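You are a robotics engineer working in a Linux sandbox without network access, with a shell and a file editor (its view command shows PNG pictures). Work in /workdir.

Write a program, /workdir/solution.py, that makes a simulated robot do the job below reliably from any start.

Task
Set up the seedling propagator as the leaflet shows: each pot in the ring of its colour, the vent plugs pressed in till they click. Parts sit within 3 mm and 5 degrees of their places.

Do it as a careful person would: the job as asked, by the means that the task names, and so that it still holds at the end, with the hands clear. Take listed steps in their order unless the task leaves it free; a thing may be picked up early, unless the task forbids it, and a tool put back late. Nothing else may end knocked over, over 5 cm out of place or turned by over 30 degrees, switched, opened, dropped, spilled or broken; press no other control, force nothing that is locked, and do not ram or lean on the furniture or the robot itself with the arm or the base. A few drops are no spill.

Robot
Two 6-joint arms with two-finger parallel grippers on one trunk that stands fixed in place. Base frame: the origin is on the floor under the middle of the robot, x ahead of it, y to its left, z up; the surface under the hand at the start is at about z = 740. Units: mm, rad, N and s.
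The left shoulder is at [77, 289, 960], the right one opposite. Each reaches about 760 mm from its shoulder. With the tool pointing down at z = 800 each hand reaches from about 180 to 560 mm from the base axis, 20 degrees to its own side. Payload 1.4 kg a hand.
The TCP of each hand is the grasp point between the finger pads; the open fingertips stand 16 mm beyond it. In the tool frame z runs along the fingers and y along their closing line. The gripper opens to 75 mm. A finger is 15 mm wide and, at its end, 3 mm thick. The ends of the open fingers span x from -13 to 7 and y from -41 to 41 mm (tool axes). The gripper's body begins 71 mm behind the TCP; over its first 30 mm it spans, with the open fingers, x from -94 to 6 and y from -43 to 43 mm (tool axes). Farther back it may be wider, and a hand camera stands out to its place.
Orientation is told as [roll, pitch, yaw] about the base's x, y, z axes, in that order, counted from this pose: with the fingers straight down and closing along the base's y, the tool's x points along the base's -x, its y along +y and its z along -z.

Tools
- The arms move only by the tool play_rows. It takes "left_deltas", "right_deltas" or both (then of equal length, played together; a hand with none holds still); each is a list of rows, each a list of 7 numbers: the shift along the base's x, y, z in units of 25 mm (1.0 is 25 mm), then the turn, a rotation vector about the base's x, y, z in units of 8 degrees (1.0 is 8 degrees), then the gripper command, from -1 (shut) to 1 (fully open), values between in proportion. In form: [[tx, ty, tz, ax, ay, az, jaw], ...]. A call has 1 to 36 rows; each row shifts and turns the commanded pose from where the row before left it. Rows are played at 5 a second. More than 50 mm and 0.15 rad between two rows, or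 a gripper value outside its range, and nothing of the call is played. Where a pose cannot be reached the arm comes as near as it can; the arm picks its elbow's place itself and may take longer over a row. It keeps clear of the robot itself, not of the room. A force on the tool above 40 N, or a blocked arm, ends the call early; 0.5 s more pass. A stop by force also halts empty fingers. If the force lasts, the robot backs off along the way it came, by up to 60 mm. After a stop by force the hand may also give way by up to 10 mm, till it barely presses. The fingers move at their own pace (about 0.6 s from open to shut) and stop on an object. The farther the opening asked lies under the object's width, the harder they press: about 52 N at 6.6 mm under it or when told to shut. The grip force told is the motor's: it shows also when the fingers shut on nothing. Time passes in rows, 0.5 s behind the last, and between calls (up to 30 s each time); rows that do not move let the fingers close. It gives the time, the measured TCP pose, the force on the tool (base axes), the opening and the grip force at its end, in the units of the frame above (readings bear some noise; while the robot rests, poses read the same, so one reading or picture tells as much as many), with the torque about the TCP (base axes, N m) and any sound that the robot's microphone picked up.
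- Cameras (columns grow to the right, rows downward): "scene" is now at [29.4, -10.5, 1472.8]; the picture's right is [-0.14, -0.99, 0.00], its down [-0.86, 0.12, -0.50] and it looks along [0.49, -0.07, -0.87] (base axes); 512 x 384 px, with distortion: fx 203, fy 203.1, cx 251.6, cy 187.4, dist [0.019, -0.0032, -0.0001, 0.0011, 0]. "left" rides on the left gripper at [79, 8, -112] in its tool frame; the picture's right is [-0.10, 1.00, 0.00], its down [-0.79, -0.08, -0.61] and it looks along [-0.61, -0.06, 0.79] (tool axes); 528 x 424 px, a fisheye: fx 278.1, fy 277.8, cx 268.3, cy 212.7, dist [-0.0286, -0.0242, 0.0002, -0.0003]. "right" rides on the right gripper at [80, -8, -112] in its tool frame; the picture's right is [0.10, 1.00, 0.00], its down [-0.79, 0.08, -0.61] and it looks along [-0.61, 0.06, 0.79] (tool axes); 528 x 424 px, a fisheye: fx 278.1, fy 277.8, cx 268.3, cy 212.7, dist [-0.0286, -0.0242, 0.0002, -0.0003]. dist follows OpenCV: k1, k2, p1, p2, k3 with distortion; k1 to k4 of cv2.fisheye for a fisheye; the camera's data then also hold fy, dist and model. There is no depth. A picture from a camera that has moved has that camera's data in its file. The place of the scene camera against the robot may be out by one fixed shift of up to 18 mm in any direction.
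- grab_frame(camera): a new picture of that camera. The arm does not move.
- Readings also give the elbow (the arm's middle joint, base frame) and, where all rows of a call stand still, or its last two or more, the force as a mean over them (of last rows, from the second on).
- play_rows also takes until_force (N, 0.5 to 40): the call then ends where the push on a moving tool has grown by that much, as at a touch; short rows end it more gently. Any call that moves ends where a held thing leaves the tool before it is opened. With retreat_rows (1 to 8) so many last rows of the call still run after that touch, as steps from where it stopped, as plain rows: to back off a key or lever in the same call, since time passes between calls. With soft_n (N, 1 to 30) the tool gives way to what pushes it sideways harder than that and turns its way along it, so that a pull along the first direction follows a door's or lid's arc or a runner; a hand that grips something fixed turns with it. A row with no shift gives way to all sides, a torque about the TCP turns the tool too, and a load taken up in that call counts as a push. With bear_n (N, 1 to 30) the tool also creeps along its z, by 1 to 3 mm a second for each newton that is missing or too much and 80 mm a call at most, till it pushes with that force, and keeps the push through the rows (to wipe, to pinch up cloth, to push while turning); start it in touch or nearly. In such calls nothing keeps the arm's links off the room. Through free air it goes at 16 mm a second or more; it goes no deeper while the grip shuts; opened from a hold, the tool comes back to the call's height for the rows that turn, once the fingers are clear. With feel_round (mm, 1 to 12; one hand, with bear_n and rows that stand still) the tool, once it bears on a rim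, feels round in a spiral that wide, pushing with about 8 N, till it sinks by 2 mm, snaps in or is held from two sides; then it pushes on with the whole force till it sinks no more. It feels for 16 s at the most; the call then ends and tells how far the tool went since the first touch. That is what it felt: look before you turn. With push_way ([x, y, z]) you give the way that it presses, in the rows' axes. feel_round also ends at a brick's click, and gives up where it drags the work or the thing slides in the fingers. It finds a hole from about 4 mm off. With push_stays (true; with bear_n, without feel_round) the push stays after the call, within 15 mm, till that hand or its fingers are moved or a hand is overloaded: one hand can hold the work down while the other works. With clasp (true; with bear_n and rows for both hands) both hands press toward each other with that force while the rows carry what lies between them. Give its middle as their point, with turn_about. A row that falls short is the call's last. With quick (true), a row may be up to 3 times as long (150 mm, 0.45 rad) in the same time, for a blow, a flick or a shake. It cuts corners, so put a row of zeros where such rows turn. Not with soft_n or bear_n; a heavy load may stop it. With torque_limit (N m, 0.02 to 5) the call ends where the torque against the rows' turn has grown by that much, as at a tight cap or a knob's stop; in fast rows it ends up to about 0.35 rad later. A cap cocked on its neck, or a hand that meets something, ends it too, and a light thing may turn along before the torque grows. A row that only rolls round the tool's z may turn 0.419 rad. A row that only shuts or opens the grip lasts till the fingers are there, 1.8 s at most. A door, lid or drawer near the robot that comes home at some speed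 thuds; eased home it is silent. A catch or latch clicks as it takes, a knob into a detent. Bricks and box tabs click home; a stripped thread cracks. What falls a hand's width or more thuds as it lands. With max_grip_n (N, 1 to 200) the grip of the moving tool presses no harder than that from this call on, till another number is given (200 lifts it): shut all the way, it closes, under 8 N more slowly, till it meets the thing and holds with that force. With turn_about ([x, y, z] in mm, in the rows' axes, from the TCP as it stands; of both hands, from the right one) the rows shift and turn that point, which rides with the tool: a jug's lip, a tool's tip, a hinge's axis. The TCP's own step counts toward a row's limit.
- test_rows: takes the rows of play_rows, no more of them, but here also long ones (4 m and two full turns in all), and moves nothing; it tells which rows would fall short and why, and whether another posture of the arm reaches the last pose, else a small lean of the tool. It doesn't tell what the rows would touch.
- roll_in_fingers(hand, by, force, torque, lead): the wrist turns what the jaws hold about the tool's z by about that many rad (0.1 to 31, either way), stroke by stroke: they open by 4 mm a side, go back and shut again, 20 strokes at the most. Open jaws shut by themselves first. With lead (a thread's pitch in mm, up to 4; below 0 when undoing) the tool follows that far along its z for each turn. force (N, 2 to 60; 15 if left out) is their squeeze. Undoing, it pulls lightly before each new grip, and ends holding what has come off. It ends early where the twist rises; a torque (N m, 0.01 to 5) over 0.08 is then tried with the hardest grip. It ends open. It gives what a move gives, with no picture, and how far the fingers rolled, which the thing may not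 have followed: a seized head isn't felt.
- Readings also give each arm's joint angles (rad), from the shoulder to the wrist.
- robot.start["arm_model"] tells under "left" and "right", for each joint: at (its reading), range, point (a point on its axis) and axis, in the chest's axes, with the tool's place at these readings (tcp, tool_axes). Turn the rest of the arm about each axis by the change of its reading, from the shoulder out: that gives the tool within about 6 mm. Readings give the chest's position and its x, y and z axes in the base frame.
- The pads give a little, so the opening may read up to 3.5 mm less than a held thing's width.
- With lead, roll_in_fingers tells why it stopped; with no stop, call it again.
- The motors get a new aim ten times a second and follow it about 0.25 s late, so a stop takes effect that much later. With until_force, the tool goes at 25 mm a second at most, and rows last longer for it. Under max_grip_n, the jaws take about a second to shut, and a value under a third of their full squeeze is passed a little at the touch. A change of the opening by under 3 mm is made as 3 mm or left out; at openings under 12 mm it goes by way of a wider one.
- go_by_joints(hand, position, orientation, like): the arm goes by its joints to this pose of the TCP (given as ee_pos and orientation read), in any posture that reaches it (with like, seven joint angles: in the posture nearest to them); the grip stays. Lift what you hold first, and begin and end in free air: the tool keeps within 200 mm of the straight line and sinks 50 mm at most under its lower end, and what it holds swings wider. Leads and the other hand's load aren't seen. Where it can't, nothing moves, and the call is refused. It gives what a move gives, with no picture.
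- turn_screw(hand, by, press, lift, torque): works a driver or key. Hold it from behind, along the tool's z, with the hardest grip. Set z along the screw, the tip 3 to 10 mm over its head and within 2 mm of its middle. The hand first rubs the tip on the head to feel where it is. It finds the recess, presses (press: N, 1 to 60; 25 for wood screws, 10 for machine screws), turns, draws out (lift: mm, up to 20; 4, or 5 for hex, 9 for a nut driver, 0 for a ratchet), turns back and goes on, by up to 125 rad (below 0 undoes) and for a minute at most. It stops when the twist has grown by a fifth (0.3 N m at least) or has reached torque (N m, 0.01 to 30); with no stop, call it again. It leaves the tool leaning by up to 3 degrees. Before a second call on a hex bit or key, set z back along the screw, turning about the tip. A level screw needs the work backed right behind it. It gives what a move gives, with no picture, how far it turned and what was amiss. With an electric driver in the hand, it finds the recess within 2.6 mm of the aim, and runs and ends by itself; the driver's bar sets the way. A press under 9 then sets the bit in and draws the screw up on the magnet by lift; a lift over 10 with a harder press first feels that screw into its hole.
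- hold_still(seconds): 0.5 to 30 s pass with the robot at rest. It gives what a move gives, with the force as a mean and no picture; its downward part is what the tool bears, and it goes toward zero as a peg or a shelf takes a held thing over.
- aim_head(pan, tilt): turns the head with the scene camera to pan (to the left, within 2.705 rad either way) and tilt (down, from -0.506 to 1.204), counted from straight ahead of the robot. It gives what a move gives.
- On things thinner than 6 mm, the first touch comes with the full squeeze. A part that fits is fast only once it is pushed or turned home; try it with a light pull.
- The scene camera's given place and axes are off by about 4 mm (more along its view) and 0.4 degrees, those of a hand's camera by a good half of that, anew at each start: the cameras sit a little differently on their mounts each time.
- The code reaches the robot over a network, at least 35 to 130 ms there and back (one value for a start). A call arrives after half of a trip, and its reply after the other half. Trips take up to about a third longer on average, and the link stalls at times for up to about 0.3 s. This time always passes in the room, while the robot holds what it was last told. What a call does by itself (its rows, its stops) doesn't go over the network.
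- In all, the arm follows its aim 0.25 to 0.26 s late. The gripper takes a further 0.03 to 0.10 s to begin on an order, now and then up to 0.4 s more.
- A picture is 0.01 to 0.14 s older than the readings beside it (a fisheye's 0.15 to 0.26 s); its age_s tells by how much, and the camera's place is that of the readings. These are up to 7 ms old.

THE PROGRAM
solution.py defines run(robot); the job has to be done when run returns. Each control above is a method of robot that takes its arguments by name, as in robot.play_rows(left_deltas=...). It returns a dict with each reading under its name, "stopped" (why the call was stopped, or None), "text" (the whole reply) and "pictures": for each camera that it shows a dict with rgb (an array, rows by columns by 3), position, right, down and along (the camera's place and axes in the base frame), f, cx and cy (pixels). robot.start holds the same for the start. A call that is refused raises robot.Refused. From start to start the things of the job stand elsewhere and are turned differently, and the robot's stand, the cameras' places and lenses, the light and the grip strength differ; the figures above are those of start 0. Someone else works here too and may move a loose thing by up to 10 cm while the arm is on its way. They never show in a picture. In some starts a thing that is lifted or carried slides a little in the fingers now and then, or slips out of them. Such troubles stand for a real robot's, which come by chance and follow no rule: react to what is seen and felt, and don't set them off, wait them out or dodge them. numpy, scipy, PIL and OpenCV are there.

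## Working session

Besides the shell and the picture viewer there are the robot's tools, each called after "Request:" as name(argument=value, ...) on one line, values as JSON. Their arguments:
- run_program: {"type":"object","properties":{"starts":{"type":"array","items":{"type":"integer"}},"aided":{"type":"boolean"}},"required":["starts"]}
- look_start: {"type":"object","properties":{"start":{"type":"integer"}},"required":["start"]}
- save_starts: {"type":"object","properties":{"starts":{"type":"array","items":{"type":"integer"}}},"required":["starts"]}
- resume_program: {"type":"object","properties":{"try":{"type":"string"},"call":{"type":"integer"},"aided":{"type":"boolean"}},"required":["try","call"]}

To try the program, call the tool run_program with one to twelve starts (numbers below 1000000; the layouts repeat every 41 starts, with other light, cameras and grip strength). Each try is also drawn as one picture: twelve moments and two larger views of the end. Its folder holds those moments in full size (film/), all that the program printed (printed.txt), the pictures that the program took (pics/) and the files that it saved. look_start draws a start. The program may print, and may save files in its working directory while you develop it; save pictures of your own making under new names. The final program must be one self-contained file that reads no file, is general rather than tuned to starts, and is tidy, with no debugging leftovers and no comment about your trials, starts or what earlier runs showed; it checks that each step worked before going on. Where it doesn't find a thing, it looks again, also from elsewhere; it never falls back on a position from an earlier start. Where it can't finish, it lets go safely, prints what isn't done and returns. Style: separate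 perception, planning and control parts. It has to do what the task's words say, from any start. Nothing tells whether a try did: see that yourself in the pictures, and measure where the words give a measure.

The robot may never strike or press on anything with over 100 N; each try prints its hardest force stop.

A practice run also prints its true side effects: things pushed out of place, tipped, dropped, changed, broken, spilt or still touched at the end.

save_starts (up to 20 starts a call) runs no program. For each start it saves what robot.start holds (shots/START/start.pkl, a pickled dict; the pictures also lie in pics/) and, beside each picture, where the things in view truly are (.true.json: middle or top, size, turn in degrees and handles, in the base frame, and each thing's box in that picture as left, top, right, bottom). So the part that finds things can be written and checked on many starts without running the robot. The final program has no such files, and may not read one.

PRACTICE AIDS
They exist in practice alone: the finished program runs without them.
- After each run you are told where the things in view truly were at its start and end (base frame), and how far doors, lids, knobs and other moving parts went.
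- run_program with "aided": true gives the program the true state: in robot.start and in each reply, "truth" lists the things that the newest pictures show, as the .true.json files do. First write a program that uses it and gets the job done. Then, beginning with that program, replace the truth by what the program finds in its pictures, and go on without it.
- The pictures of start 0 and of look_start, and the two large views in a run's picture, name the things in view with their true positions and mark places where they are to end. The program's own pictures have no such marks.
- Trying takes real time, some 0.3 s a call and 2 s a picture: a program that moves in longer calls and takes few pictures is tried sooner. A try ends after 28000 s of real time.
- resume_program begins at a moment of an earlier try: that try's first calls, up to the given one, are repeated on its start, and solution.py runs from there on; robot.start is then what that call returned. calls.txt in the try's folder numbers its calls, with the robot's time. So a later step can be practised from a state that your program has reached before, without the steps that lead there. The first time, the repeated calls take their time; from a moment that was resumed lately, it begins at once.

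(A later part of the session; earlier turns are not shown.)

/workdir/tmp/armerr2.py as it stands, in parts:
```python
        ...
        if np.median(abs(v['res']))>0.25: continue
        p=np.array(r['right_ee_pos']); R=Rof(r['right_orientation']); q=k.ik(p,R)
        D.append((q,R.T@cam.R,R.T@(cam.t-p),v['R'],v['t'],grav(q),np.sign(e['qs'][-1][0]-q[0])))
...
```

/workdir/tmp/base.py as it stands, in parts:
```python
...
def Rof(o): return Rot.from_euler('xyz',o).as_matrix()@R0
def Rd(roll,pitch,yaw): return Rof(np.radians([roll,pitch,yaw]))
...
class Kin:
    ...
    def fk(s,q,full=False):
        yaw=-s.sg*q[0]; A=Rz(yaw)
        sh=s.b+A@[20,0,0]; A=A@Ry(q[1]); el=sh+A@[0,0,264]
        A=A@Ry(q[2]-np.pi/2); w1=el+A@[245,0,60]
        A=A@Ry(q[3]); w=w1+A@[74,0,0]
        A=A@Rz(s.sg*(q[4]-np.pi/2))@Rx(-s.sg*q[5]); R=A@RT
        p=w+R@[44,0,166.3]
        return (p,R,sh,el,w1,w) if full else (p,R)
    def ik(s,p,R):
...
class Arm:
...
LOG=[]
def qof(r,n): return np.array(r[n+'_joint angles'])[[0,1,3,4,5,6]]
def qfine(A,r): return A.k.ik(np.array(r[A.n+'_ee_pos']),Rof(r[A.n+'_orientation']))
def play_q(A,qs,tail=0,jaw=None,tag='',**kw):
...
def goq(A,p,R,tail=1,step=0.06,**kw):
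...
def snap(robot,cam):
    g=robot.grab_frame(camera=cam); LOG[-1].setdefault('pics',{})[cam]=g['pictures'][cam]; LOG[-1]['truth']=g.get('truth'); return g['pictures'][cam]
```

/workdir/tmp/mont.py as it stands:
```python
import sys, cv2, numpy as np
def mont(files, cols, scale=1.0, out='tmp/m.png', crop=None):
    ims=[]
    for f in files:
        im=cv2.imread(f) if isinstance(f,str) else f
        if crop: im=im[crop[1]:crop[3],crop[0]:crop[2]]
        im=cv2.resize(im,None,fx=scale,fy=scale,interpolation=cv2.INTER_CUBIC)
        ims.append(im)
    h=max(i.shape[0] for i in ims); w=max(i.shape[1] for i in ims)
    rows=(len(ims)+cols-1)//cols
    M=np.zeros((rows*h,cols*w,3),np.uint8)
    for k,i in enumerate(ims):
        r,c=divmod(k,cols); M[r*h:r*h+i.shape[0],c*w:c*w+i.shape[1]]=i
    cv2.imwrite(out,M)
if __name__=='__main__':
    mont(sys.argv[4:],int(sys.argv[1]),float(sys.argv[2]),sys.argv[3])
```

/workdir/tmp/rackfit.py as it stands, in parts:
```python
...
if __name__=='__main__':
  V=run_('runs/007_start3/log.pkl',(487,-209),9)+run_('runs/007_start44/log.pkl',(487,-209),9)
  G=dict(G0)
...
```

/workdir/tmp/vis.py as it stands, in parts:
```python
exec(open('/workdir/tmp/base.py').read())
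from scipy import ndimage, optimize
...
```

View /workdir/tmp/m.png

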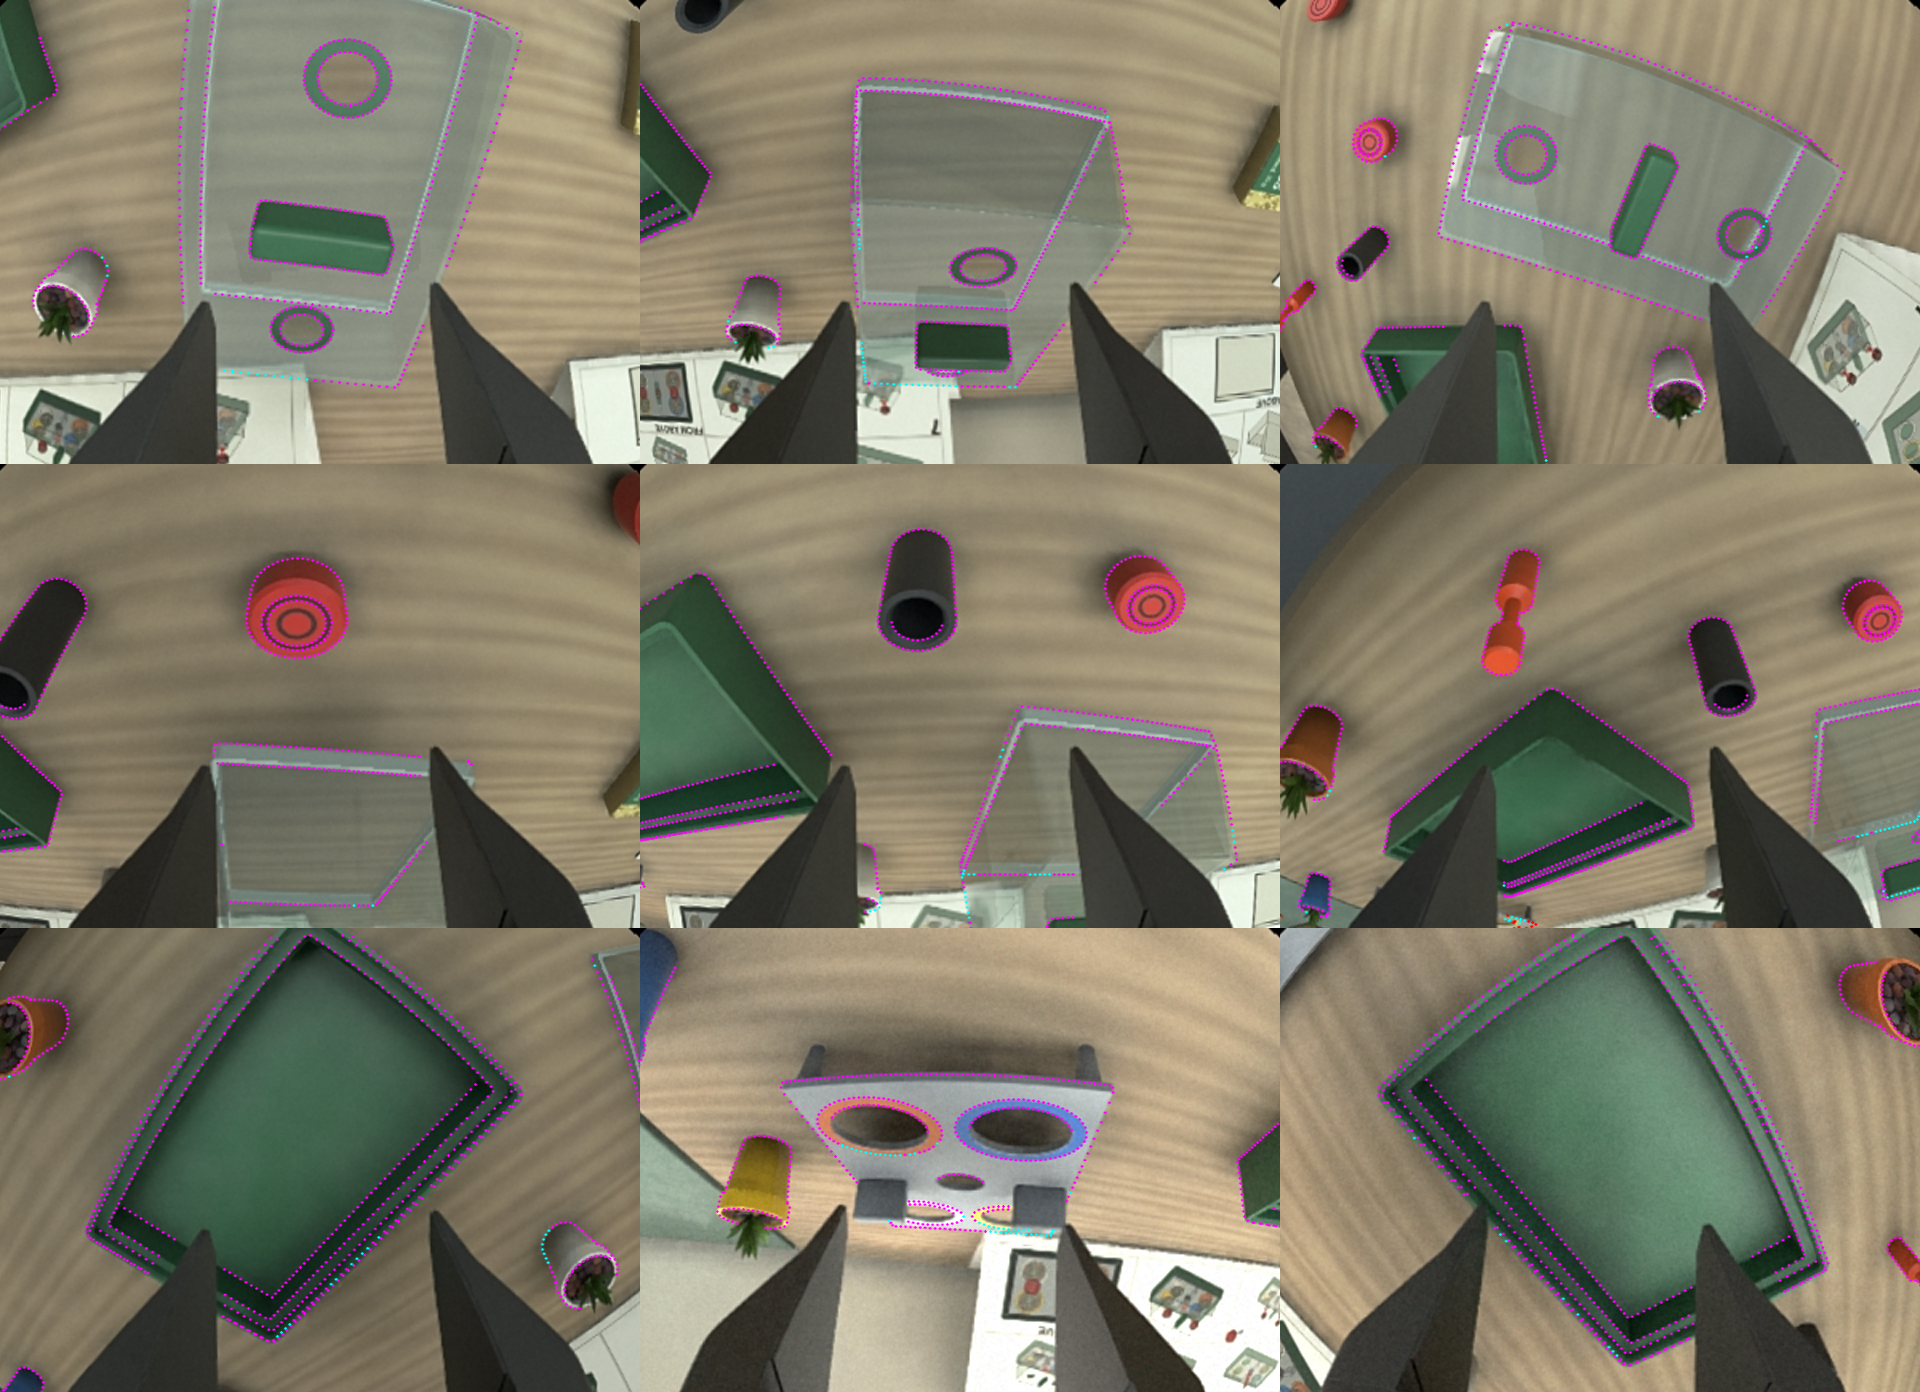

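```bash
cd /workdir && cat tmp/G.json && ls runs/005_start3/pics | head -20 && cat runs/005_start3/printed.txt | tail -5
```

```text
{"tx": 101, "ty": 66, "tz": 34, "trx": 98.18, "try_": 62.98, "tlz": 24.42, "twx": 91.13, "twy": 56.1, "tfz": 2.86, "tc": 2.88, "rz": 24, "tab0": 26, "tab1": 52, "tabt": 3.5, "tabz": 44, "pr0": 15.0, "pr1": 19.42, "pz1": 34.83, "pr2": 21.05, "pz2": 44.69, "pri": 19.1, "ur": 10.82, "uz": 44, "uri": 7.16, "uc": 1.11, "fr": 6.7, "fz1": 30.35, "fs": 2.9, "fz2": 52.17, "fz": 66, "fc": 0.68, "fhr": 5.8, "fk1": 1.0, "fk2": 3.41, "gr": 13.9, "gz0": 5.93, "gz": 20, "gc": 1.54, "g1": 9.61, "g2": 7.9, "dx": 94.85, "dy": 59.72, "dtx": 87.12, "dty": 53.02, "dz": 78.51, "da": 54.96, "dri": 9.46, "dro": 13.88, "dhx": 6.2, "dhy": 23.54, "dhz": 100, "db": 10.27, "dc": 1.18}000_left.json
000_left.png
000_right.json
000_right.png
000_scene.json
000_scene.png
007_left.json
007_left.png
010_left.json
010_left.png
014_left.json
014_left.png
016_left.json
016_left.png
021_left.json
021_left.png
023_left.json
023_left.png
026_left.json
026_left.png
right [ 672. -110.  950.] [-2.9 -1.   2.3] None
    taken
right [ 630. -110.  868.] [  0.2  -4.  -10.2] None
    taken
right [ 450. -100. 1050.] [ 2.1  0.6 -2.8] None
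```

```bash
cd /workdir && cat > tmp/kp.py <<'E'
exec(open('/workdir/tmp/base.py').read())
import glob
for f in ['runs/008_start3/log.pkl','runs/007_start3/log.pkl','runs/007_start44/log.pkl']:
    L=pickle.load(open(f,'rb')); k=Kin('right'); D=[];T=[];Q=[]
    for e in L:
        if e['arm']!='right': continue
        r=e['r']; q=k.ik(np.array(r['right_ee_pos']),Rof(r['right_orientation'])); c=e['qs'][-1]
        p,R=k.fk(q); J=np.zeros((6,6))
        for j in range(6):
            d=np.zeros(6); d[j]=1e-4; p2,R2=k.fk(q+d); J[:3,j]=(p2-p)/1e-4/1000; J[3:,j]=Rot.from_matrix(R2@R.T).as_rotvec()/1e-4
        T.append(J.T@np.r_[r['right_contact_force'],r['right_wrist_torque']]); D.append(c-q); Q.append(q)
    D=np.array(D);T=np.array(T); print(f,len(D))
    for j in range(6):
        a=np.polyfit(D[:,j],T[:,j],1); print(j,'kp',a.round(2),'corr',np.corrcoef(D[:,j],T[:,j])[0,1].round(2),'lag pct',np.percentile(D[:,j]*1000,[2,25,50,75,98]).round(1),'tau',np.percentile(T[:,j],[2,98]).round(2))
L=pickle.load(open('runs/008_start3/log.pkl','rb'))
q0=None
for e in L[2:]:
    r=e['r']; q=k.ik(np.array(r['right_ee_pos']),Rof(r['right_orientation'])); c=e['qs'][-1]
    if q0 is None: q0=q;c0=c
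    if e['tag']=='z' : print(e['tag'],((c-q0)*1000)[1:4].round(0),((q-q0)*1000)[1:4].round(0),np.array(r['right_ee_pos']),r['right_contact_force']) if L.index(e)%2==0 and L.index(e)<300 else 0
print(L[5]['r']['text'])
E
python tmp/kp.py
```

```text
runs/008_start3/log.pkl 341
0 kp [-12.89   0.01] corr -0.18 lag pct [-6.6 -3.6 -2.3 -1.3  5.8] tau [-0.34  0.46]
1 kp [-3.99  0.03] corr -0.12 lag pct [-19.1  -5.9  -3.1   0.7  16.1] tau [-0.53  0.53]
2 kp [-20.43   0.01] corr -0.3 lag pct [-10.3  -4.1  -0.5   1.9  14.1] tau [-0.73  0.74]
3 kp [-3.39 -0.01] corr -0.05 lag pct [-15.6  -3.2  -0.8   0.8   5.4] tau [-0.6  0.6]
4 kp [ 1.88 -0.01] corr 0.04 lag pct [-5.2 -2.5 -1.   0.2  2.2] tau [-0.19  0.16]
5 kp [-0.35  0.01] corr -0.02 lag pct [-4.9 -3.6 -2.5 -0.9  0.3] tau [-0.06  0.07]
runs/007_start3/log.pkl 54
0 kp [-13.42  -0.  ] corr -0.27 lag pct [-7.3 -3.2  0.1  3.4  7.6] tau [-0.43  0.36]
1 kp [7.91 0.07] corr 0.36 lag pct [-19.2 -13.3   2.6   9.9  21. ] tau [-0.43  0.61]
2 kp [-26.64  -0.15] corr -0.6 lag pct [-26.9 -13.   -7.1   2.1  11.5] tau [-0.72  0.9 ]
3 kp [18.79 -0.1 ] corr 0.43 lag pct [-10.4   0.8   5.8  10.8  19.5] tau [-0.57  0.67]
4 kp [0.81 0.  ] corr 0.07 lag pct [-12.6  -4.6   3.6   8.5  11.4] tau [-0.14  0.16]
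5 kp [-1.41 -0.  ] corr -0.19 lag pct [-13.5  -7.2  -2.9   2.6   9. ] tau [-0.1   0.09]
runs/007_start44/log.pkl 54
0 kp [-9.55  0.07] corr -0.19 lag pct [-5.5 -2.9  1.8  4.7  7.1] tau [-0.34  0.47]
1 kp [4.86 0.05] corr 0.19 lag pct [-19.5 -13.3   3.9  10.3  18.1] tau [-0.51  0.65]
2 kp [-35.   -0.1] corr -0.6 lag pct [-18.4  -9.1  -2.5   2.7  10.6] tau [-0.73  0.91]
3 kp [20.38 -0.07] corr 0.39 lag pct [-8.3 -1.5  3.4  8.  15.8] tau [-0.58  0.68]
4 kp [ 1.61 -0.03] corr 0.16 lag pct [-11.4  -5.9   4.    8.3  13.2] tau [-0.2   0.12]
5 kp [-1.53 -0.  ] corr -0.18 lag pct [-12.2  -7.5  -0.2   5.3  10.7] tau [-0.12  0.11]
z [ 13. -14.  -2.] [ 14. -20.   4.] [378.3 -58.1 899.5] [1.5, 1.1, 0.4]Traceback (most recent call last):
  File "/workdir/tmp/kp.py", line 20, in <module>
    if e['tag']=='z' : print(e['tag'],((c-q0)*1000)[1:4].round(0),((q-q0)*1000)[1:4].round(0),np.array(r['right_ee_pos']),r['right_contact_force']) if L.index(e)%2==0 and L.index(e)<300 else 0
                                                                                                                                                       ~~~~~~~^^^
ValueError: The truth value of an array with more than one element is ambiguous. Use a.any() or a.all()
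```

```bash
cd /workdir && cp tmp/base.py solution.py && cat >> solution.py <<'E'
def run(robot):
    L=Arm(robot,'left'); A=Arm(robot,'right')
    goq(L,[250,400,1000],Rd(0,0,0))
    for tilt in (0,-25):
        goq(A,[330,-200,860],Rd(0,tilt,20),jaw=-1)
        goq(A,[330,-200,770],Rd(0,tilt,20),step=0.03)
        for i in range(26):
            r=play_q(A,[A.k.ik(A.p+[0,0,-3],A.R)],tail=2,tag='press')
            print(tilt,A.p,r['right_ee_pos'],r['right_contact_force'],r['right_wrist_torque'],(A.k.ik(A.p,A.R)-qfine(A,r))*1000,r['stopped'])
            if r['stopped'] or r['right_contact_force'][2]>26: break
        goq(A,[330,-200,860],Rd(0,tilt,20),step=0.03)
    goq(A,[384,-77,830],Rd(0,0,9),jaw=0.0); snap(robot,'right')
    goq(A,[384,-77,768],Rd(0,0,9),step=0.02); snap(robot,'right')
    r=play_q(A,[A.k.ik(A.p,A.R)],jaw=-1,tail=2); print(r['text']); snap(robot,'right')
    r=goq(A,[384,-77,800],Rd(0,0,9),step=0.02); print(r['text']); snap(robot,'right')
    goq(A,[349,-132,800],Rd(0,0,9),step=0.02)
    r=goq(A,[349,-132,766],Rd(0,0,9),step=0.02); print(r['text']); snap(robot,'right')
    r=play_q(A,[A.k.ik(A.p,A.R)],jaw=0,tail=2)
    goq(A,[349,-132,900],Rd(0,0,9),step=0.03); snap(robot,'right')
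    pickle.dump(LOG,open('log.pkl','wb'))
E
```

```text
(no output)
```

Request:
run_program(starts=[3], aided=true)

```text
start 3: the program ran to its end; ended at 78 s after 47 calls; force stops 0; side effects: none; picture: runs/009_start3/film.png
truly, at the start (base frame, mm): green water tray middle [369.0, 18.0, 757.0], turned 99.0 degrees; grey pot rack middle [487.0, -209.0, 762.0], turned 9.0 degrees; clear dome middle [481.0, 266.0, 790.0], turned -12.0 degrees; orange seedling pot middle [218.0, -24.0, 774.0], turned -53.0 degrees; white seedling pot middle [539.0, 108.0, 773.0], turned 93.0 degrees; blue seedling pot middle [349.0, -322.0, 774.0], turned -42.0 degrees; yellow seedling pot middle [508.0, -322.0, 773.0], turned 95.0 degrees; black gauge tube middle [303.0, 191.0, 762.0], turned 166.0 degrees; orange float middle [224.0, 143.0, 773.0], turned 108.0 degrees; red vent plug middle [314.0, 271.0, 750.0], turned 133.0 degrees; red vent plug middle [267.0, 379.0, 750.0], turned -50.0 degrees; sealed seedling dish middle [295.0, 470.0, 748.0], turned 90.0 degrees; moss brick middle [415.0, 470.0, 748.0], turned -2.0 degrees
truly, at the end (base frame, mm): green water tray middle [332.0, -37.0, 757.0], turned 99.0 degrees; grey pot rack middle [487.0, -209.0, 762.0], turned 9.0 degrees; clear dome middle [481.0, 266.0, 790.0], turned -12.0 degrees; orange seedling pot middle [218.0, -24.0, 774.0], turned -53.0 degrees; white seedling pot middle [539.0, 108.0, 773.0], turned 93.0 degrees; blue seedling pot middle [349.0, -322.0, 774.0], turned -42.0 degrees; yellow seedling pot middle [508.0, -322.0, 773.0], turned 95.0 degrees; black gauge tube middle [303.0, 191.0, 762.0], turned 166.0 degrees; orange float middle [224.0, 143.0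, 773.0], turned 108.0 degrees; red vent plug middle [314.0, 271.0, 750.0], turned 133.0 degrees; red vent plug middle [267.0, 379.0, 750.0], turned -50.0 degrees; sealed seedling dish middle [295.0, 470.0, 748.0], turned 90.0 degrees; white seedling box right front ear middle [267.0, 563.0, 741.0], turned to -0.0 degrees (shut 90.0, open 0.0); moss brick middle [415.0, 470.0, 748.0], turned -2.0 degrees; white seedling box right side middle [356.0, 563.0, 741.0], turned to 0.0 degrees (shut 90.0, open 0.0); white seedling box right back ear middle [443.0, 563.0, 741.0], turned to 0.0 degrees (shut 90.0, open 0.0)
truly, parts that move: white seedling box right front ear turns from 90 (shut) to 0 (open) degrees: -0 at the start, -0 to -0 on the way, -0 at the end; white seedling box right side turns from 90 (shut) to 0 (open) degrees: 0 at the start, 0 to 0 on the way, 0 at the end; white seedling box right back ear turns from 90 (shut) to 0 (open) degrees: 0 at the start, 0 to 0 on the way, 0 at the end
.99] None
time: 64.0
left_ee_pos: [249.3, 401.1, 999.6]
left_orientation: [0.005, 0.012, 0.004]
left_contact_force: [0.5, -0.1, 1.3]
left_mean force: [0.32, 0.16, 0.22]
left_wrist_torque: [0.0, 0.03, 0.04]
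left_opening: 75.0
left_gripper_force: 0.0
left_joint angles: [-0.403, -0.058, 0.0, 1.806, 1.401, 1.581, -0.4]
left_elbow: [63.8, 302.1, 1224.0]
right_ee_pos: [387.1, -75.0, 773.6]
right_orientation: [0.007, -0.014, 0.157]
right_contact_force: [1.1, -0.3, 2.1]
right_mean force: [0.33, -0.62, 2.2]
right_wrist_torque: [0.25, 0.01, -0.06]
right_opening: 9.9
right_gripper_force: 50.1
right_joint angles: [0.559, 0.826, 0.0, 1.501, 0.799, 1.571, 0.403]
right_elbow: [242.0, -185.8, 1139.0]
right joints allow a turn about the tool's z of: [1.571, -2.443]
chest position: [0.1, -0.1, 959.9]
chest axes: [[1.0, 0.0, 0.0], [0.0, 1.0, 0.0], [0.0, 0.0, 1.0]]
head pan, tilt: [0.047, 1.101]
time: 65.9
left_ee_pos: [249.3, 401.1, 999.6]
left_orientation: [0.005, 0.012, 0.004]
left_contact_force: [0.4, 0.8, -0.6]
left_wrist_torque: [0.0, 0.04, 0.01]
left_opening: 75.0
left_gripper_force: 0.0
left_joint angles: [-0.403, -0.058, 0.0, 1.806, 1.401, 1.581, -0.4]
left_elbow: [63.8, 302.1, 1224.0]
right_ee_pos: [379.7, -81.4, 784.3]
right_orientation: [-0.016, 0.019, 0.156]
right_contact_force: [0.9, 0.3, -2.8]
right_wrist_torque: [-0.17, -0.05, 0.02]
right_opening: 9.7
right_gripper_force: 50.0
right_joint angles: [0.559, 0.806, 0.0, 1.494, 0.864, 1.578, 0.403]
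right_elbow: [239.0, -188.0, 1142.9]
right joints allow a turn about the tool's z of: [1.571, -2.443]
chest position: [0.1, -0.1, 959.9]
chest axes: [[1.0, 0.0, 0.0], [0.0, 1.0, 0.0], [0.0, 0.0, 1.0]]
head pan, tilt: [0.047, 1.101]
time: 72.2
left_ee_pos: [249.3, 401.1, 999.5]
left_orientation: [0.005, 0.012, 0.004]
left_contact_force: [-0.1, 0.4, 0.1]
left_wrist_torque: [0.0, 0.0, 0.02]
left_opening: 75.0
left_gripper_force: 0.0
left_joint angles: [-0.403, -0.058, 0.0, 1.806, 1.401, 1.581, -0.4]
left_elbow: [63.8, 302.1, 1224.0]
right_ee_pos: [351.1, -127.6, 773.4]
right_orientation: [0.012, -0.012, 0.155]
right_contact_force: [-0.3, -1.0, 1.5]
right_wrist_torque: [0.3, 0.07, 0.04]
right_opening: 9.7
right_gripper_force: 50.5
right_joint angles: [0.489, 0.642, 0.0, 1.84, 0.644, 1.564, 0.333]
right_elbow: [217.1, -215.8, 1171.0]
right joints allow a turn about the tool's z of: [1.745, -2.443]
chest position: [0.1, -0.1, 959.9]
chest axes: [[1.0, 0.0, 0.0], [0.0, 1.0, 0.0], [0.0, 0.0, 1.0]]
head pan, tilt: [0.047, 1.101]
```

```bash
cd /workdir && grep -E '^(0|-25) ' runs/009_start3/printed.txt; python tmp/mont.py 3 1 tmp/m.png runs/009_start3/pics/0[1-9]*_right.png; cat runs/009_start3/pics/$(ls runs/009_start3/pics | grep true | tail -1) | head -c 600
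```

```text
0 [ 330. -200.  767.] [332.5, -199.1, 771.2] [0.3, 0.8, 1.4] [-0.02, 0.02, 0.0] [-2.08 13.63  2.57 -4.25 -5.12 -5.14] None
0 [ 330. -200.  764.] [332.1, -199.3, 768.8] [-0.5, -0.6, 0.8] [0.0, -0.02, 0.01] [-1.94 18.22 -1.61 -2.67 -5.14 -5.01] None
0 [ 330. -200.  761.] [332.1, -199.1, 765.6] [0.0, 0.1, 0.7] [-0.02, 0.03, -0.02] [-2.49 16.05  0.6  -4.71 -5.13 -5.56] None
0 [ 330. -200.  758.] [332.9, -199.1, 762.4] [-0.6, 1.6, 0.7] [-0.03, 0.04, 0.0] [-1.67 15.13  1.58 -2.76 -5.13 -4.73] None
0 [ 330. -200.  755.] [332.0, -199.0, 759.5] [0.2, 0.5, 0.4] [-0.01, 0.03, -0.04] [-2.88 16.19 -0.22 -4.03 -5.13 -5.95] None
0 [ 330. -200.  752.] [332.9, -198.8, 755.6] [0.6, 0.1, 1.4] [-0.01, -0.02, 0.01] [-2.39 12.8   1.17 -0.03 -5.16 -6.45] None
0 [ 330. -200.  749.] [333.0, -199.0, 755.4] [-0.8, 0.5, 5.2] [0.01, -0.04, -0.02] [-0.72 21.03  2.59 -9.65 -3.14 -4.78] None
0 [ 330. -200.  746.] [333.0, -199.0, 755.2] [-0.6, 0.2, 6.1] [0.03, -0.03, -0.01] [ -0.72  29.38   3.77 -19.19  -3.14  -4.78] None
0 [ 330. -200.  743.] [332.9, -198.9, 755.1] [-1.5, 0.6, 8.9] [0.03, -0.04, 0.0] [ -1.1   38.26   4.59 -28.88  -3.14  -5.17] None
0 [ 330. -200.  740.] [332.8, -198.8, 754.8] [-1.1, -0.6, 11.4] [0.04, -0.07, -0.01] [ -1.49  46.64   5.16 -37.83  -3.15  -5.56] None
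0 [ 330. -200.  737.] [332.8, -199.0, 754.7] [-1.8, 0.7, 13.0] [0.02, -0.08, 0.02] [ -0.93  55.7    5.64 -47.37  -3.14  -4.99] None
0 [ 330. -200.  734.] [332.6, -198.8, 754.5] [-1.5, 0.0, 15.2] [0.02, -0.07, 0.0] [ -2.19  63.16   8.   -59.21  -4.13  -6.25] None
0 [ 330. -200.  731.] [332.7, -198.8, 754.4] [-1.6, 0.0, 16.9] [0.04, -0.1, 0.01] [ -2.08  71.19  10.15 -70.38  -4.12  -6.14] None
0 [ 330. -200.  728.] [332.6, -198.8, 754.2] [-2.1, 0.0, 19.2] [0.02, -0.1, 0.01] [ -2.18  80.25  10.04 -79.34  -4.12  -6.25] None
0 [ 330. -200.  725.] [332.7, -198.8, 754.1] [-1.3, 0.3, 21.8] [0.07, -0.13, 0.02] [ -2.18  84.64  17.64 -97.33  -4.05  -5.24] None
0 [ 330. -200.  722.] [332.8, -198.7, 753.8] [-2.7, 0.0, 24.6] [0.04, -0.14, 0.0] [  -2.34   91.45   20.59 -109.08   -4.03   -5.41] None
0 [ 330. -200.  719.] [332.8, -198.6, 753.6] [-2.8, 0.6, 27.2] [0.05, -0.14, -0.01] [  -2.62  100.38   20.69 -118.11   -4.03   -5.69] None
-25 [ 330. -200.  767.] [331.2, -198.7, 770.0] [-0.9, 0.3, -0.3] [-0.01, 0.05, 0.01] [ -3.48   9.74   5.47 -11.57  -2.81  -5.92] None
-25 [ 330. -200.  764.] [332.0, -199.1, 766.3] [-0.3, -0.3, 1.3] [-0.01, 0.04, -0.01] [-1.19  5.27  7.25 -8.88 -2.69 -5.65] None
-25 [ 330. -200.  761.] [331.9, -199.0, 764.1] [0.5, 1.2, 0.2] [-0.01, 0.01, -0.01] [ -1.69   9.05   7.54 -12.95  -2.9   -6.1 ] None
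-25 [ 330. -200.  758.] [331.7, -198.3, 760.3] [0.8, 0.2, 0.3] [-0.01, 0.02, -0.03] [-4.25  5.64  7.03 -9.03 -3.14 -6.61] None
-25 [ 330. -200.  755.] [331.9, -199.0, 759.1] [-1.7, -0.2, 6.5] [0.0, 0.06, 0.03] [ -1.45  13.88   7.92 -18.14  -1.94  -4.08] None
-25 [ 330. -200.  752.] [332.0, -199.2, 758.8] [-2.7, 0.1, 9.6] [-0.03, 0.04, -0.02] [ -0.83  25.96   9.63 -31.95  -2.53  -5.33] None
-25 [ 330. -200.  749.] [331.9, -198.9, 758.6] [-4.5, -0.8, 15.7] [-0.02, 0.12, 0.02] [ -1.83  39.33   9.11 -42.79  -2.12  -4.41] None
-25 [ 330. -200.  746.] [332.3, -199.2, 758.2] [-7.0, -1.8, 20.1] [-0.04, 0.14, -0.02] [ -0.44  50.59  11.43 -56.37  -2.39  -4.96] None
-25 [ 330. -200.  743.] [332.1, -198.7, 758.0] [-6.9, -4.3, 26.7] [-0.05, 0.17, 0.0] [ -3.68  63.25  13.58 -72.22  -5.33  -6.99] Nonecat: runs/009_start3/pics/: Is a directory
```

View /workdir/runs/009_start3/film.png

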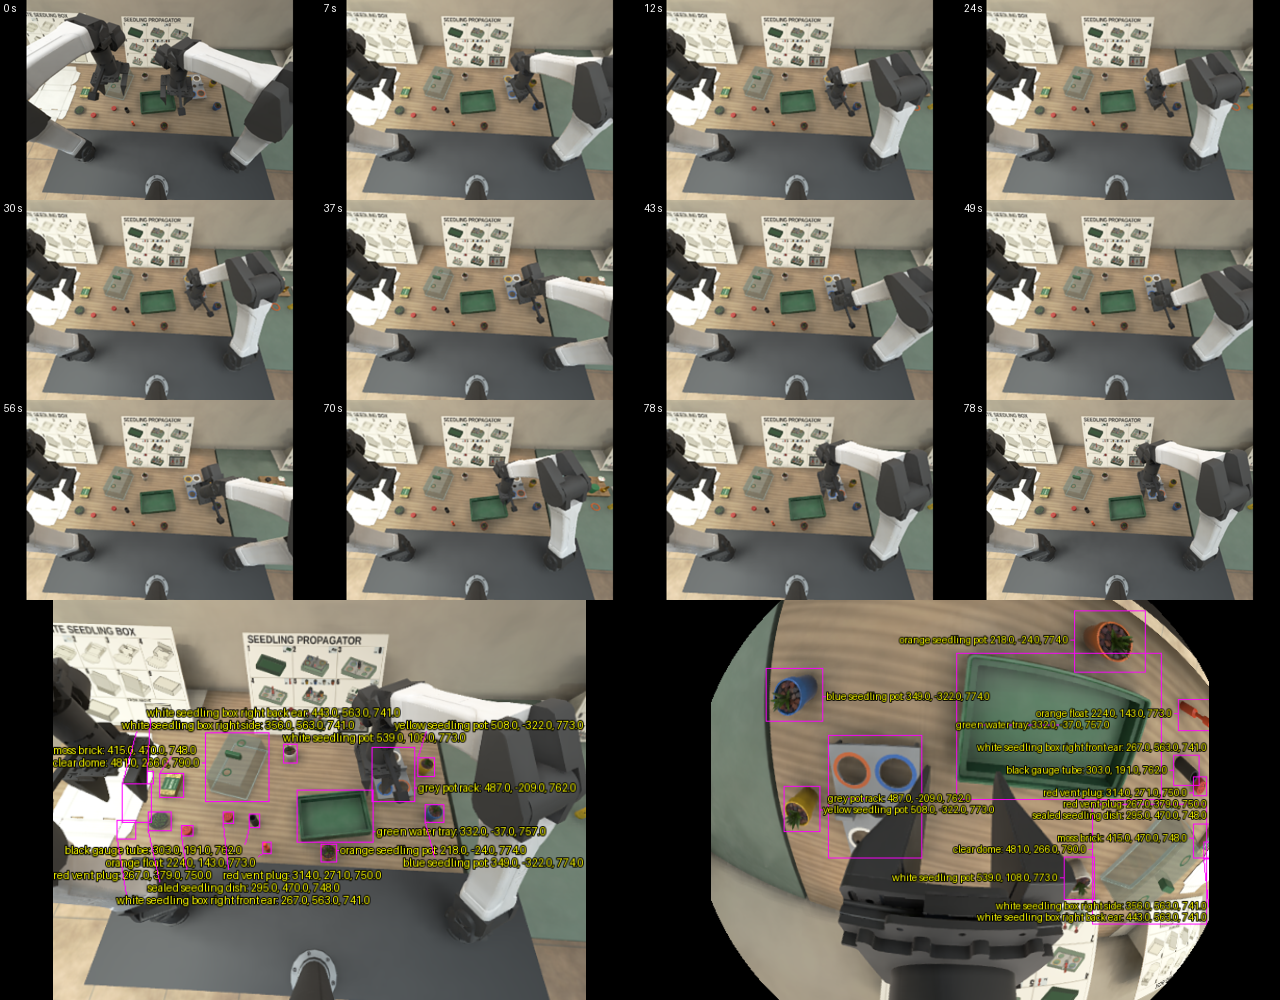

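```bash
cd /workdir && cat > tmp/t.py <<'E'
exec(open('/workdir/tmp/base.py').read())
import glob
LAY={}
for s in range(30):
    st=pickle.load(open(f'shots/{s}/start.pkl','rb')); T={}
    for f in glob.glob(f'shots/{s}/pics/*.true.json'):
        for t in json.load(open(f))['things']: T[(t['name'],tuple(t['centre']))]=t
    LAY[s]=list(T.values())
    g=lambda n:[(int(t['centre'][0]),int(t['centre'][1]),int(t['yaw'])) for t in T.values() if t['name']==n]
    e=[np.linalg.norm(Kin(a).fk(qof(st,a))[0]-st[a+'_ee_pos']).round(1) for a in('left','right')]
    print(s,np.array(st['chest position']),e,'tray',g('green water tray'),'rack',g('grey pot rack'),'dome',g('clear dome'),len([1 for t in T.values() if 'pot' in t['name'] and 'seedling' in t['name'] or t['name'] in('red vent plug','orange float','black gauge tube')]),np.array(st['left_ee_pos']).round(),np.array(st['right_ee_pos']).round())
pickle.dump(LAY,open('tmp/layouts.pkl','wb'))
print(st.keys()); print(pickle.load(open('tmp/finger.pkl','rb'))[3])
E
python tmp/t.py | sed 's/np.float64//g'
```

```text
0 [ -0.1   0.1 960.2] [(0.4), (0.8)] tray [(534, 18, 86)] rack [(478, -238, -9)] dome [(644, 265, 29)] 8 [317.  99. 963.] [ 260. -464.  960.]
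1 [  0.   -0.1 960.1] [(0.2), (0.1)] tray [(525, -190, -90)] rack [(619, -465, -104)] dome [(637, 87, 12)] 8 [ 263.   70. 1009.] [ 278. -184. 1010.]
2 [ -0.1  -0.  960.1] [(0.4), (0.5)] tray [(507, -182, 174)] rack [(634, -429, -82)] dome [(506, 85, -22)] 8 [270. -39. 965.] [ 272. -285.  961.]
3 [  0.1  -0.1 959.9] [(0.3), (0.4)] tray [(369, 18, 99)] rack [(487, -209, 9)] dome [(481, 266, -12)] 8 [ 279.  185. 1011.] [268. -59. 962.]
4 [  0.1   0.1 959.9] [(0.4), (0.2)] tray [(358, -118, 102)] rack [(516, -341, 86)] dome [(363, 228, 164)] 8 [270.  38. 964.] [ 234. -495.  984.]
5 [  0.1  -0.1 960. ] [(0.3), (0.3)] tray [(650, -119, -158)] rack [(711, -406, 153)] dome [(705, 143, -133)] 8 [282. 438. 985.] [ 242. -487. 1004.]
6 [  0.1  -0.  960.1] [(0.3), (0.3)] tray [(532, -111, 149)] rack [(626, -439, -177)] dome [(591, 134, 92)] 8 [320.  99. 963.] [ 361. -225.  962.]
7 [  0.1   0.  959.8] [(0.6), (0.3)] tray [(493, -18, -177)] rack [(492, -309, 72)] dome [(524, 206, 26)] 8 [305. 136. 963.] [ 313. -116.  962.]
8 [  0.  -0. 960.] [(0.2), (0.2)] tray [(590, -141, 170)] rack [(668, -388, -100)] dome [(676, 107, 95)] 8 [288. 418. 999.] [ 227. -502.  982.]
9 [  0.    0.  959.9] [(0.3), (0.3)] tray [(486, -23, 110)] rack [(665, -284, 83)] dome [(543, 310, -102)] 8 [ 293.  160. 1020.] [ 273. -449.  958.]
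10 [  0.    0.1 960. ] [(0.2), (0.4)] tray [(493, -34, 79)] rack [(453, -261, 98)] dome [(438, 306, 139)] 8 [ 288.  170. 1021.] [322. -95. 962.]
11 [  0.2  -0.2 960. ] [(0.3), (0.2)] tray [(356, -50, -98)] rack [(519, -300, 79)] dome [(412, 202, -152)] 8 [311. 118. 962.] [ 304. -134.  961.]
12 [  0.   0. 960.] [(0.2), (0.4)] tray [(407, -199, -105)] rack [(419, -578, -113)] dome [(468, 84, 107)] 8 [273.  22. 962.] [ 292. -266. 1026.]
13 [ -0.1   0.1 960. ] [(0.4), (0.4)] tray [(469, -133, -145)] rack [(700, -217, -106)] dome [(624, 114, 11)] 8 [292. 417. 960.] [ 225. -504.  960.]
14 [  0.   -0.1 960. ] [(0.5), (0.6)] tray [(575, 31, -172)] rack [(733, -265, -91)] dome [(572, 246, 134)] 8 [273. 447. 961.] [ 306. -130.  962.]
15 [ -0.1   0.  960. ] [(0.2), (0.9)] tray [(621, 53, -172)] rack [(676, -250, -10)] dome [(543, 348, -4)] 8 [ 344.  244. 1015.] [ 290. -418.  959.]
16 [  0.1   0.1 960.1] [(0.5), (0.2)] tray [(401, -156, -90)] rack [(575, -302, -177)] dome [(570, 215, 88)] 8 [315. 117. 962.] [ 326. -221.  962.]
17 [ -0.2   0.  959.9] [(0.6), (0.1)] tray [(601, 8, -94)] rack [(489, -468, 114)] dome [(447, 164, 87)] 8 [308. 127. 962.] [ 337. -203.  961.]
18 [ -0.   0. 960.] [(0.7), (0.5)] tray [(332, -146, -57)] rack [(548, -441, 163)] dome [(650, 110, -11)] 8 [272.  34. 963.] [ 346. -190.  962.]
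19 [  0.1   0.  959.9] [(0.2), (0.2)] tray [(438, -49, 4)] rack [(472, -256, 1)] dome [(445, 259, -61)] 8 [336. 212. 962.] [ 313. -110.  962.]
20 [ -0.    0.1 960. ] [(0.5), (0.2)] tray [(537, -171, -70)] rack [(568, -417, -92)] dome [(495, 142, 78)] 8 [321.  94. 962.] [ 324. -226.  962.]
21 [ -0.2  -0.  960.1] [(0.4), (0.3)] tray [(402, -54, -96)] rack [(581, -262, -113)] dome [(523, 179, 141)] 8 [ 296.  154. 1024.] [ 314. -109.  962.]
22 [ -0.  -0. 960.] [(0.2), (0.4)] tray [(439, -149, -176)] rack [(666, -253, 144)] dome [(577, 135, -3)] 8 [287. 424. 959.] [ 338. -201.  962.]
23 [ -0.2   0.1 960. ] [(0.4), (0.5)] tray [(344, -94, 90)] rack [(632, -264, -147)] dome [(586, 170, -7)] 8 [310. 123. 962.] [ 268. -456.  960.]
24 [  0.1  -0.1 959.7] [(0.3), (0.6)] tray [(346, -62, 159)] rack [(555, -346, -122)] dome [(497, 226, -163)] 8 [353. 176. 962.] [ 259. -467.  961.]
25 [  0.   0. 960.] [(0.2), (0.4)] tray [(417, -79, -96)] rack [(655, -131, 107)] dome [(545, 217, -68)] 8 [ 283.  431. 1006.] [ 350. -183.  962.]
26 [  0.3  -0.1 960.2] [(0.7), (0.6)] tray [(566, -204, -77)] rack [(744, -514, 34)] dome [(656, 73, 91)] 8 [297. 407. 956.] [ 214. -508.  961.]
27 [  0.1   0.1 960.2] [(0.3), (0.2)] tray [(390, -129, -17)] rack [(627, -298, -171)] dome [(605, 124, -52)] 8 [323.  86. 963.] [ 224. -502. 1006.]
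28 [ -0.1  -0.1 959.8] [(0.4), (0.4)] tray [(439, -165, 36)] rack [(547, -387, 171)] dome [(451, 131, 155)] 8 [272.  31. 963.] [ 303. -252.  962.]
29 [ -0.    0.  960.2] [(0.2), (0.2)] tray [(454, -189, -38)] rack [(509, -485, -146)] dome [(523, 80, 17)] 8 [275.  12. 963.] [ 268. -289.  961.]
dict_keys(['stopped', 'text', 'time', 'left_ee_pos', 'left_orientation', 'left_contact_force', 'left_wrist_torque', 'left_opening', 'left_gripper_force', 'left_joint angles', 'left_elbow', 'right_ee_pos', 'right_orientation', 'right_contact_force', 'right_wrist_torque', 'right_opening', 'right_gripper_force', 'right_joint angles', 'right_elbow', 'chest position', 'chest axes', 'head pan, tilt', 'pictures', 'arm_model'])
{'left': (array([[-0.1 , -0.79, -0.61],
       [ 1.  , -0.08, -0.06],
       [ 0.  , -0.61,  0.79]]), array([  79.51,    7.76, -112.52])), 'right': (array([[ 0.1 , -0.79, -0.61],
       [ 1.  ,  0.08,  0.06],
       [-0.  , -0.61,  0.79]]), array([  79.53,   -7.72, -112.82]))}
```

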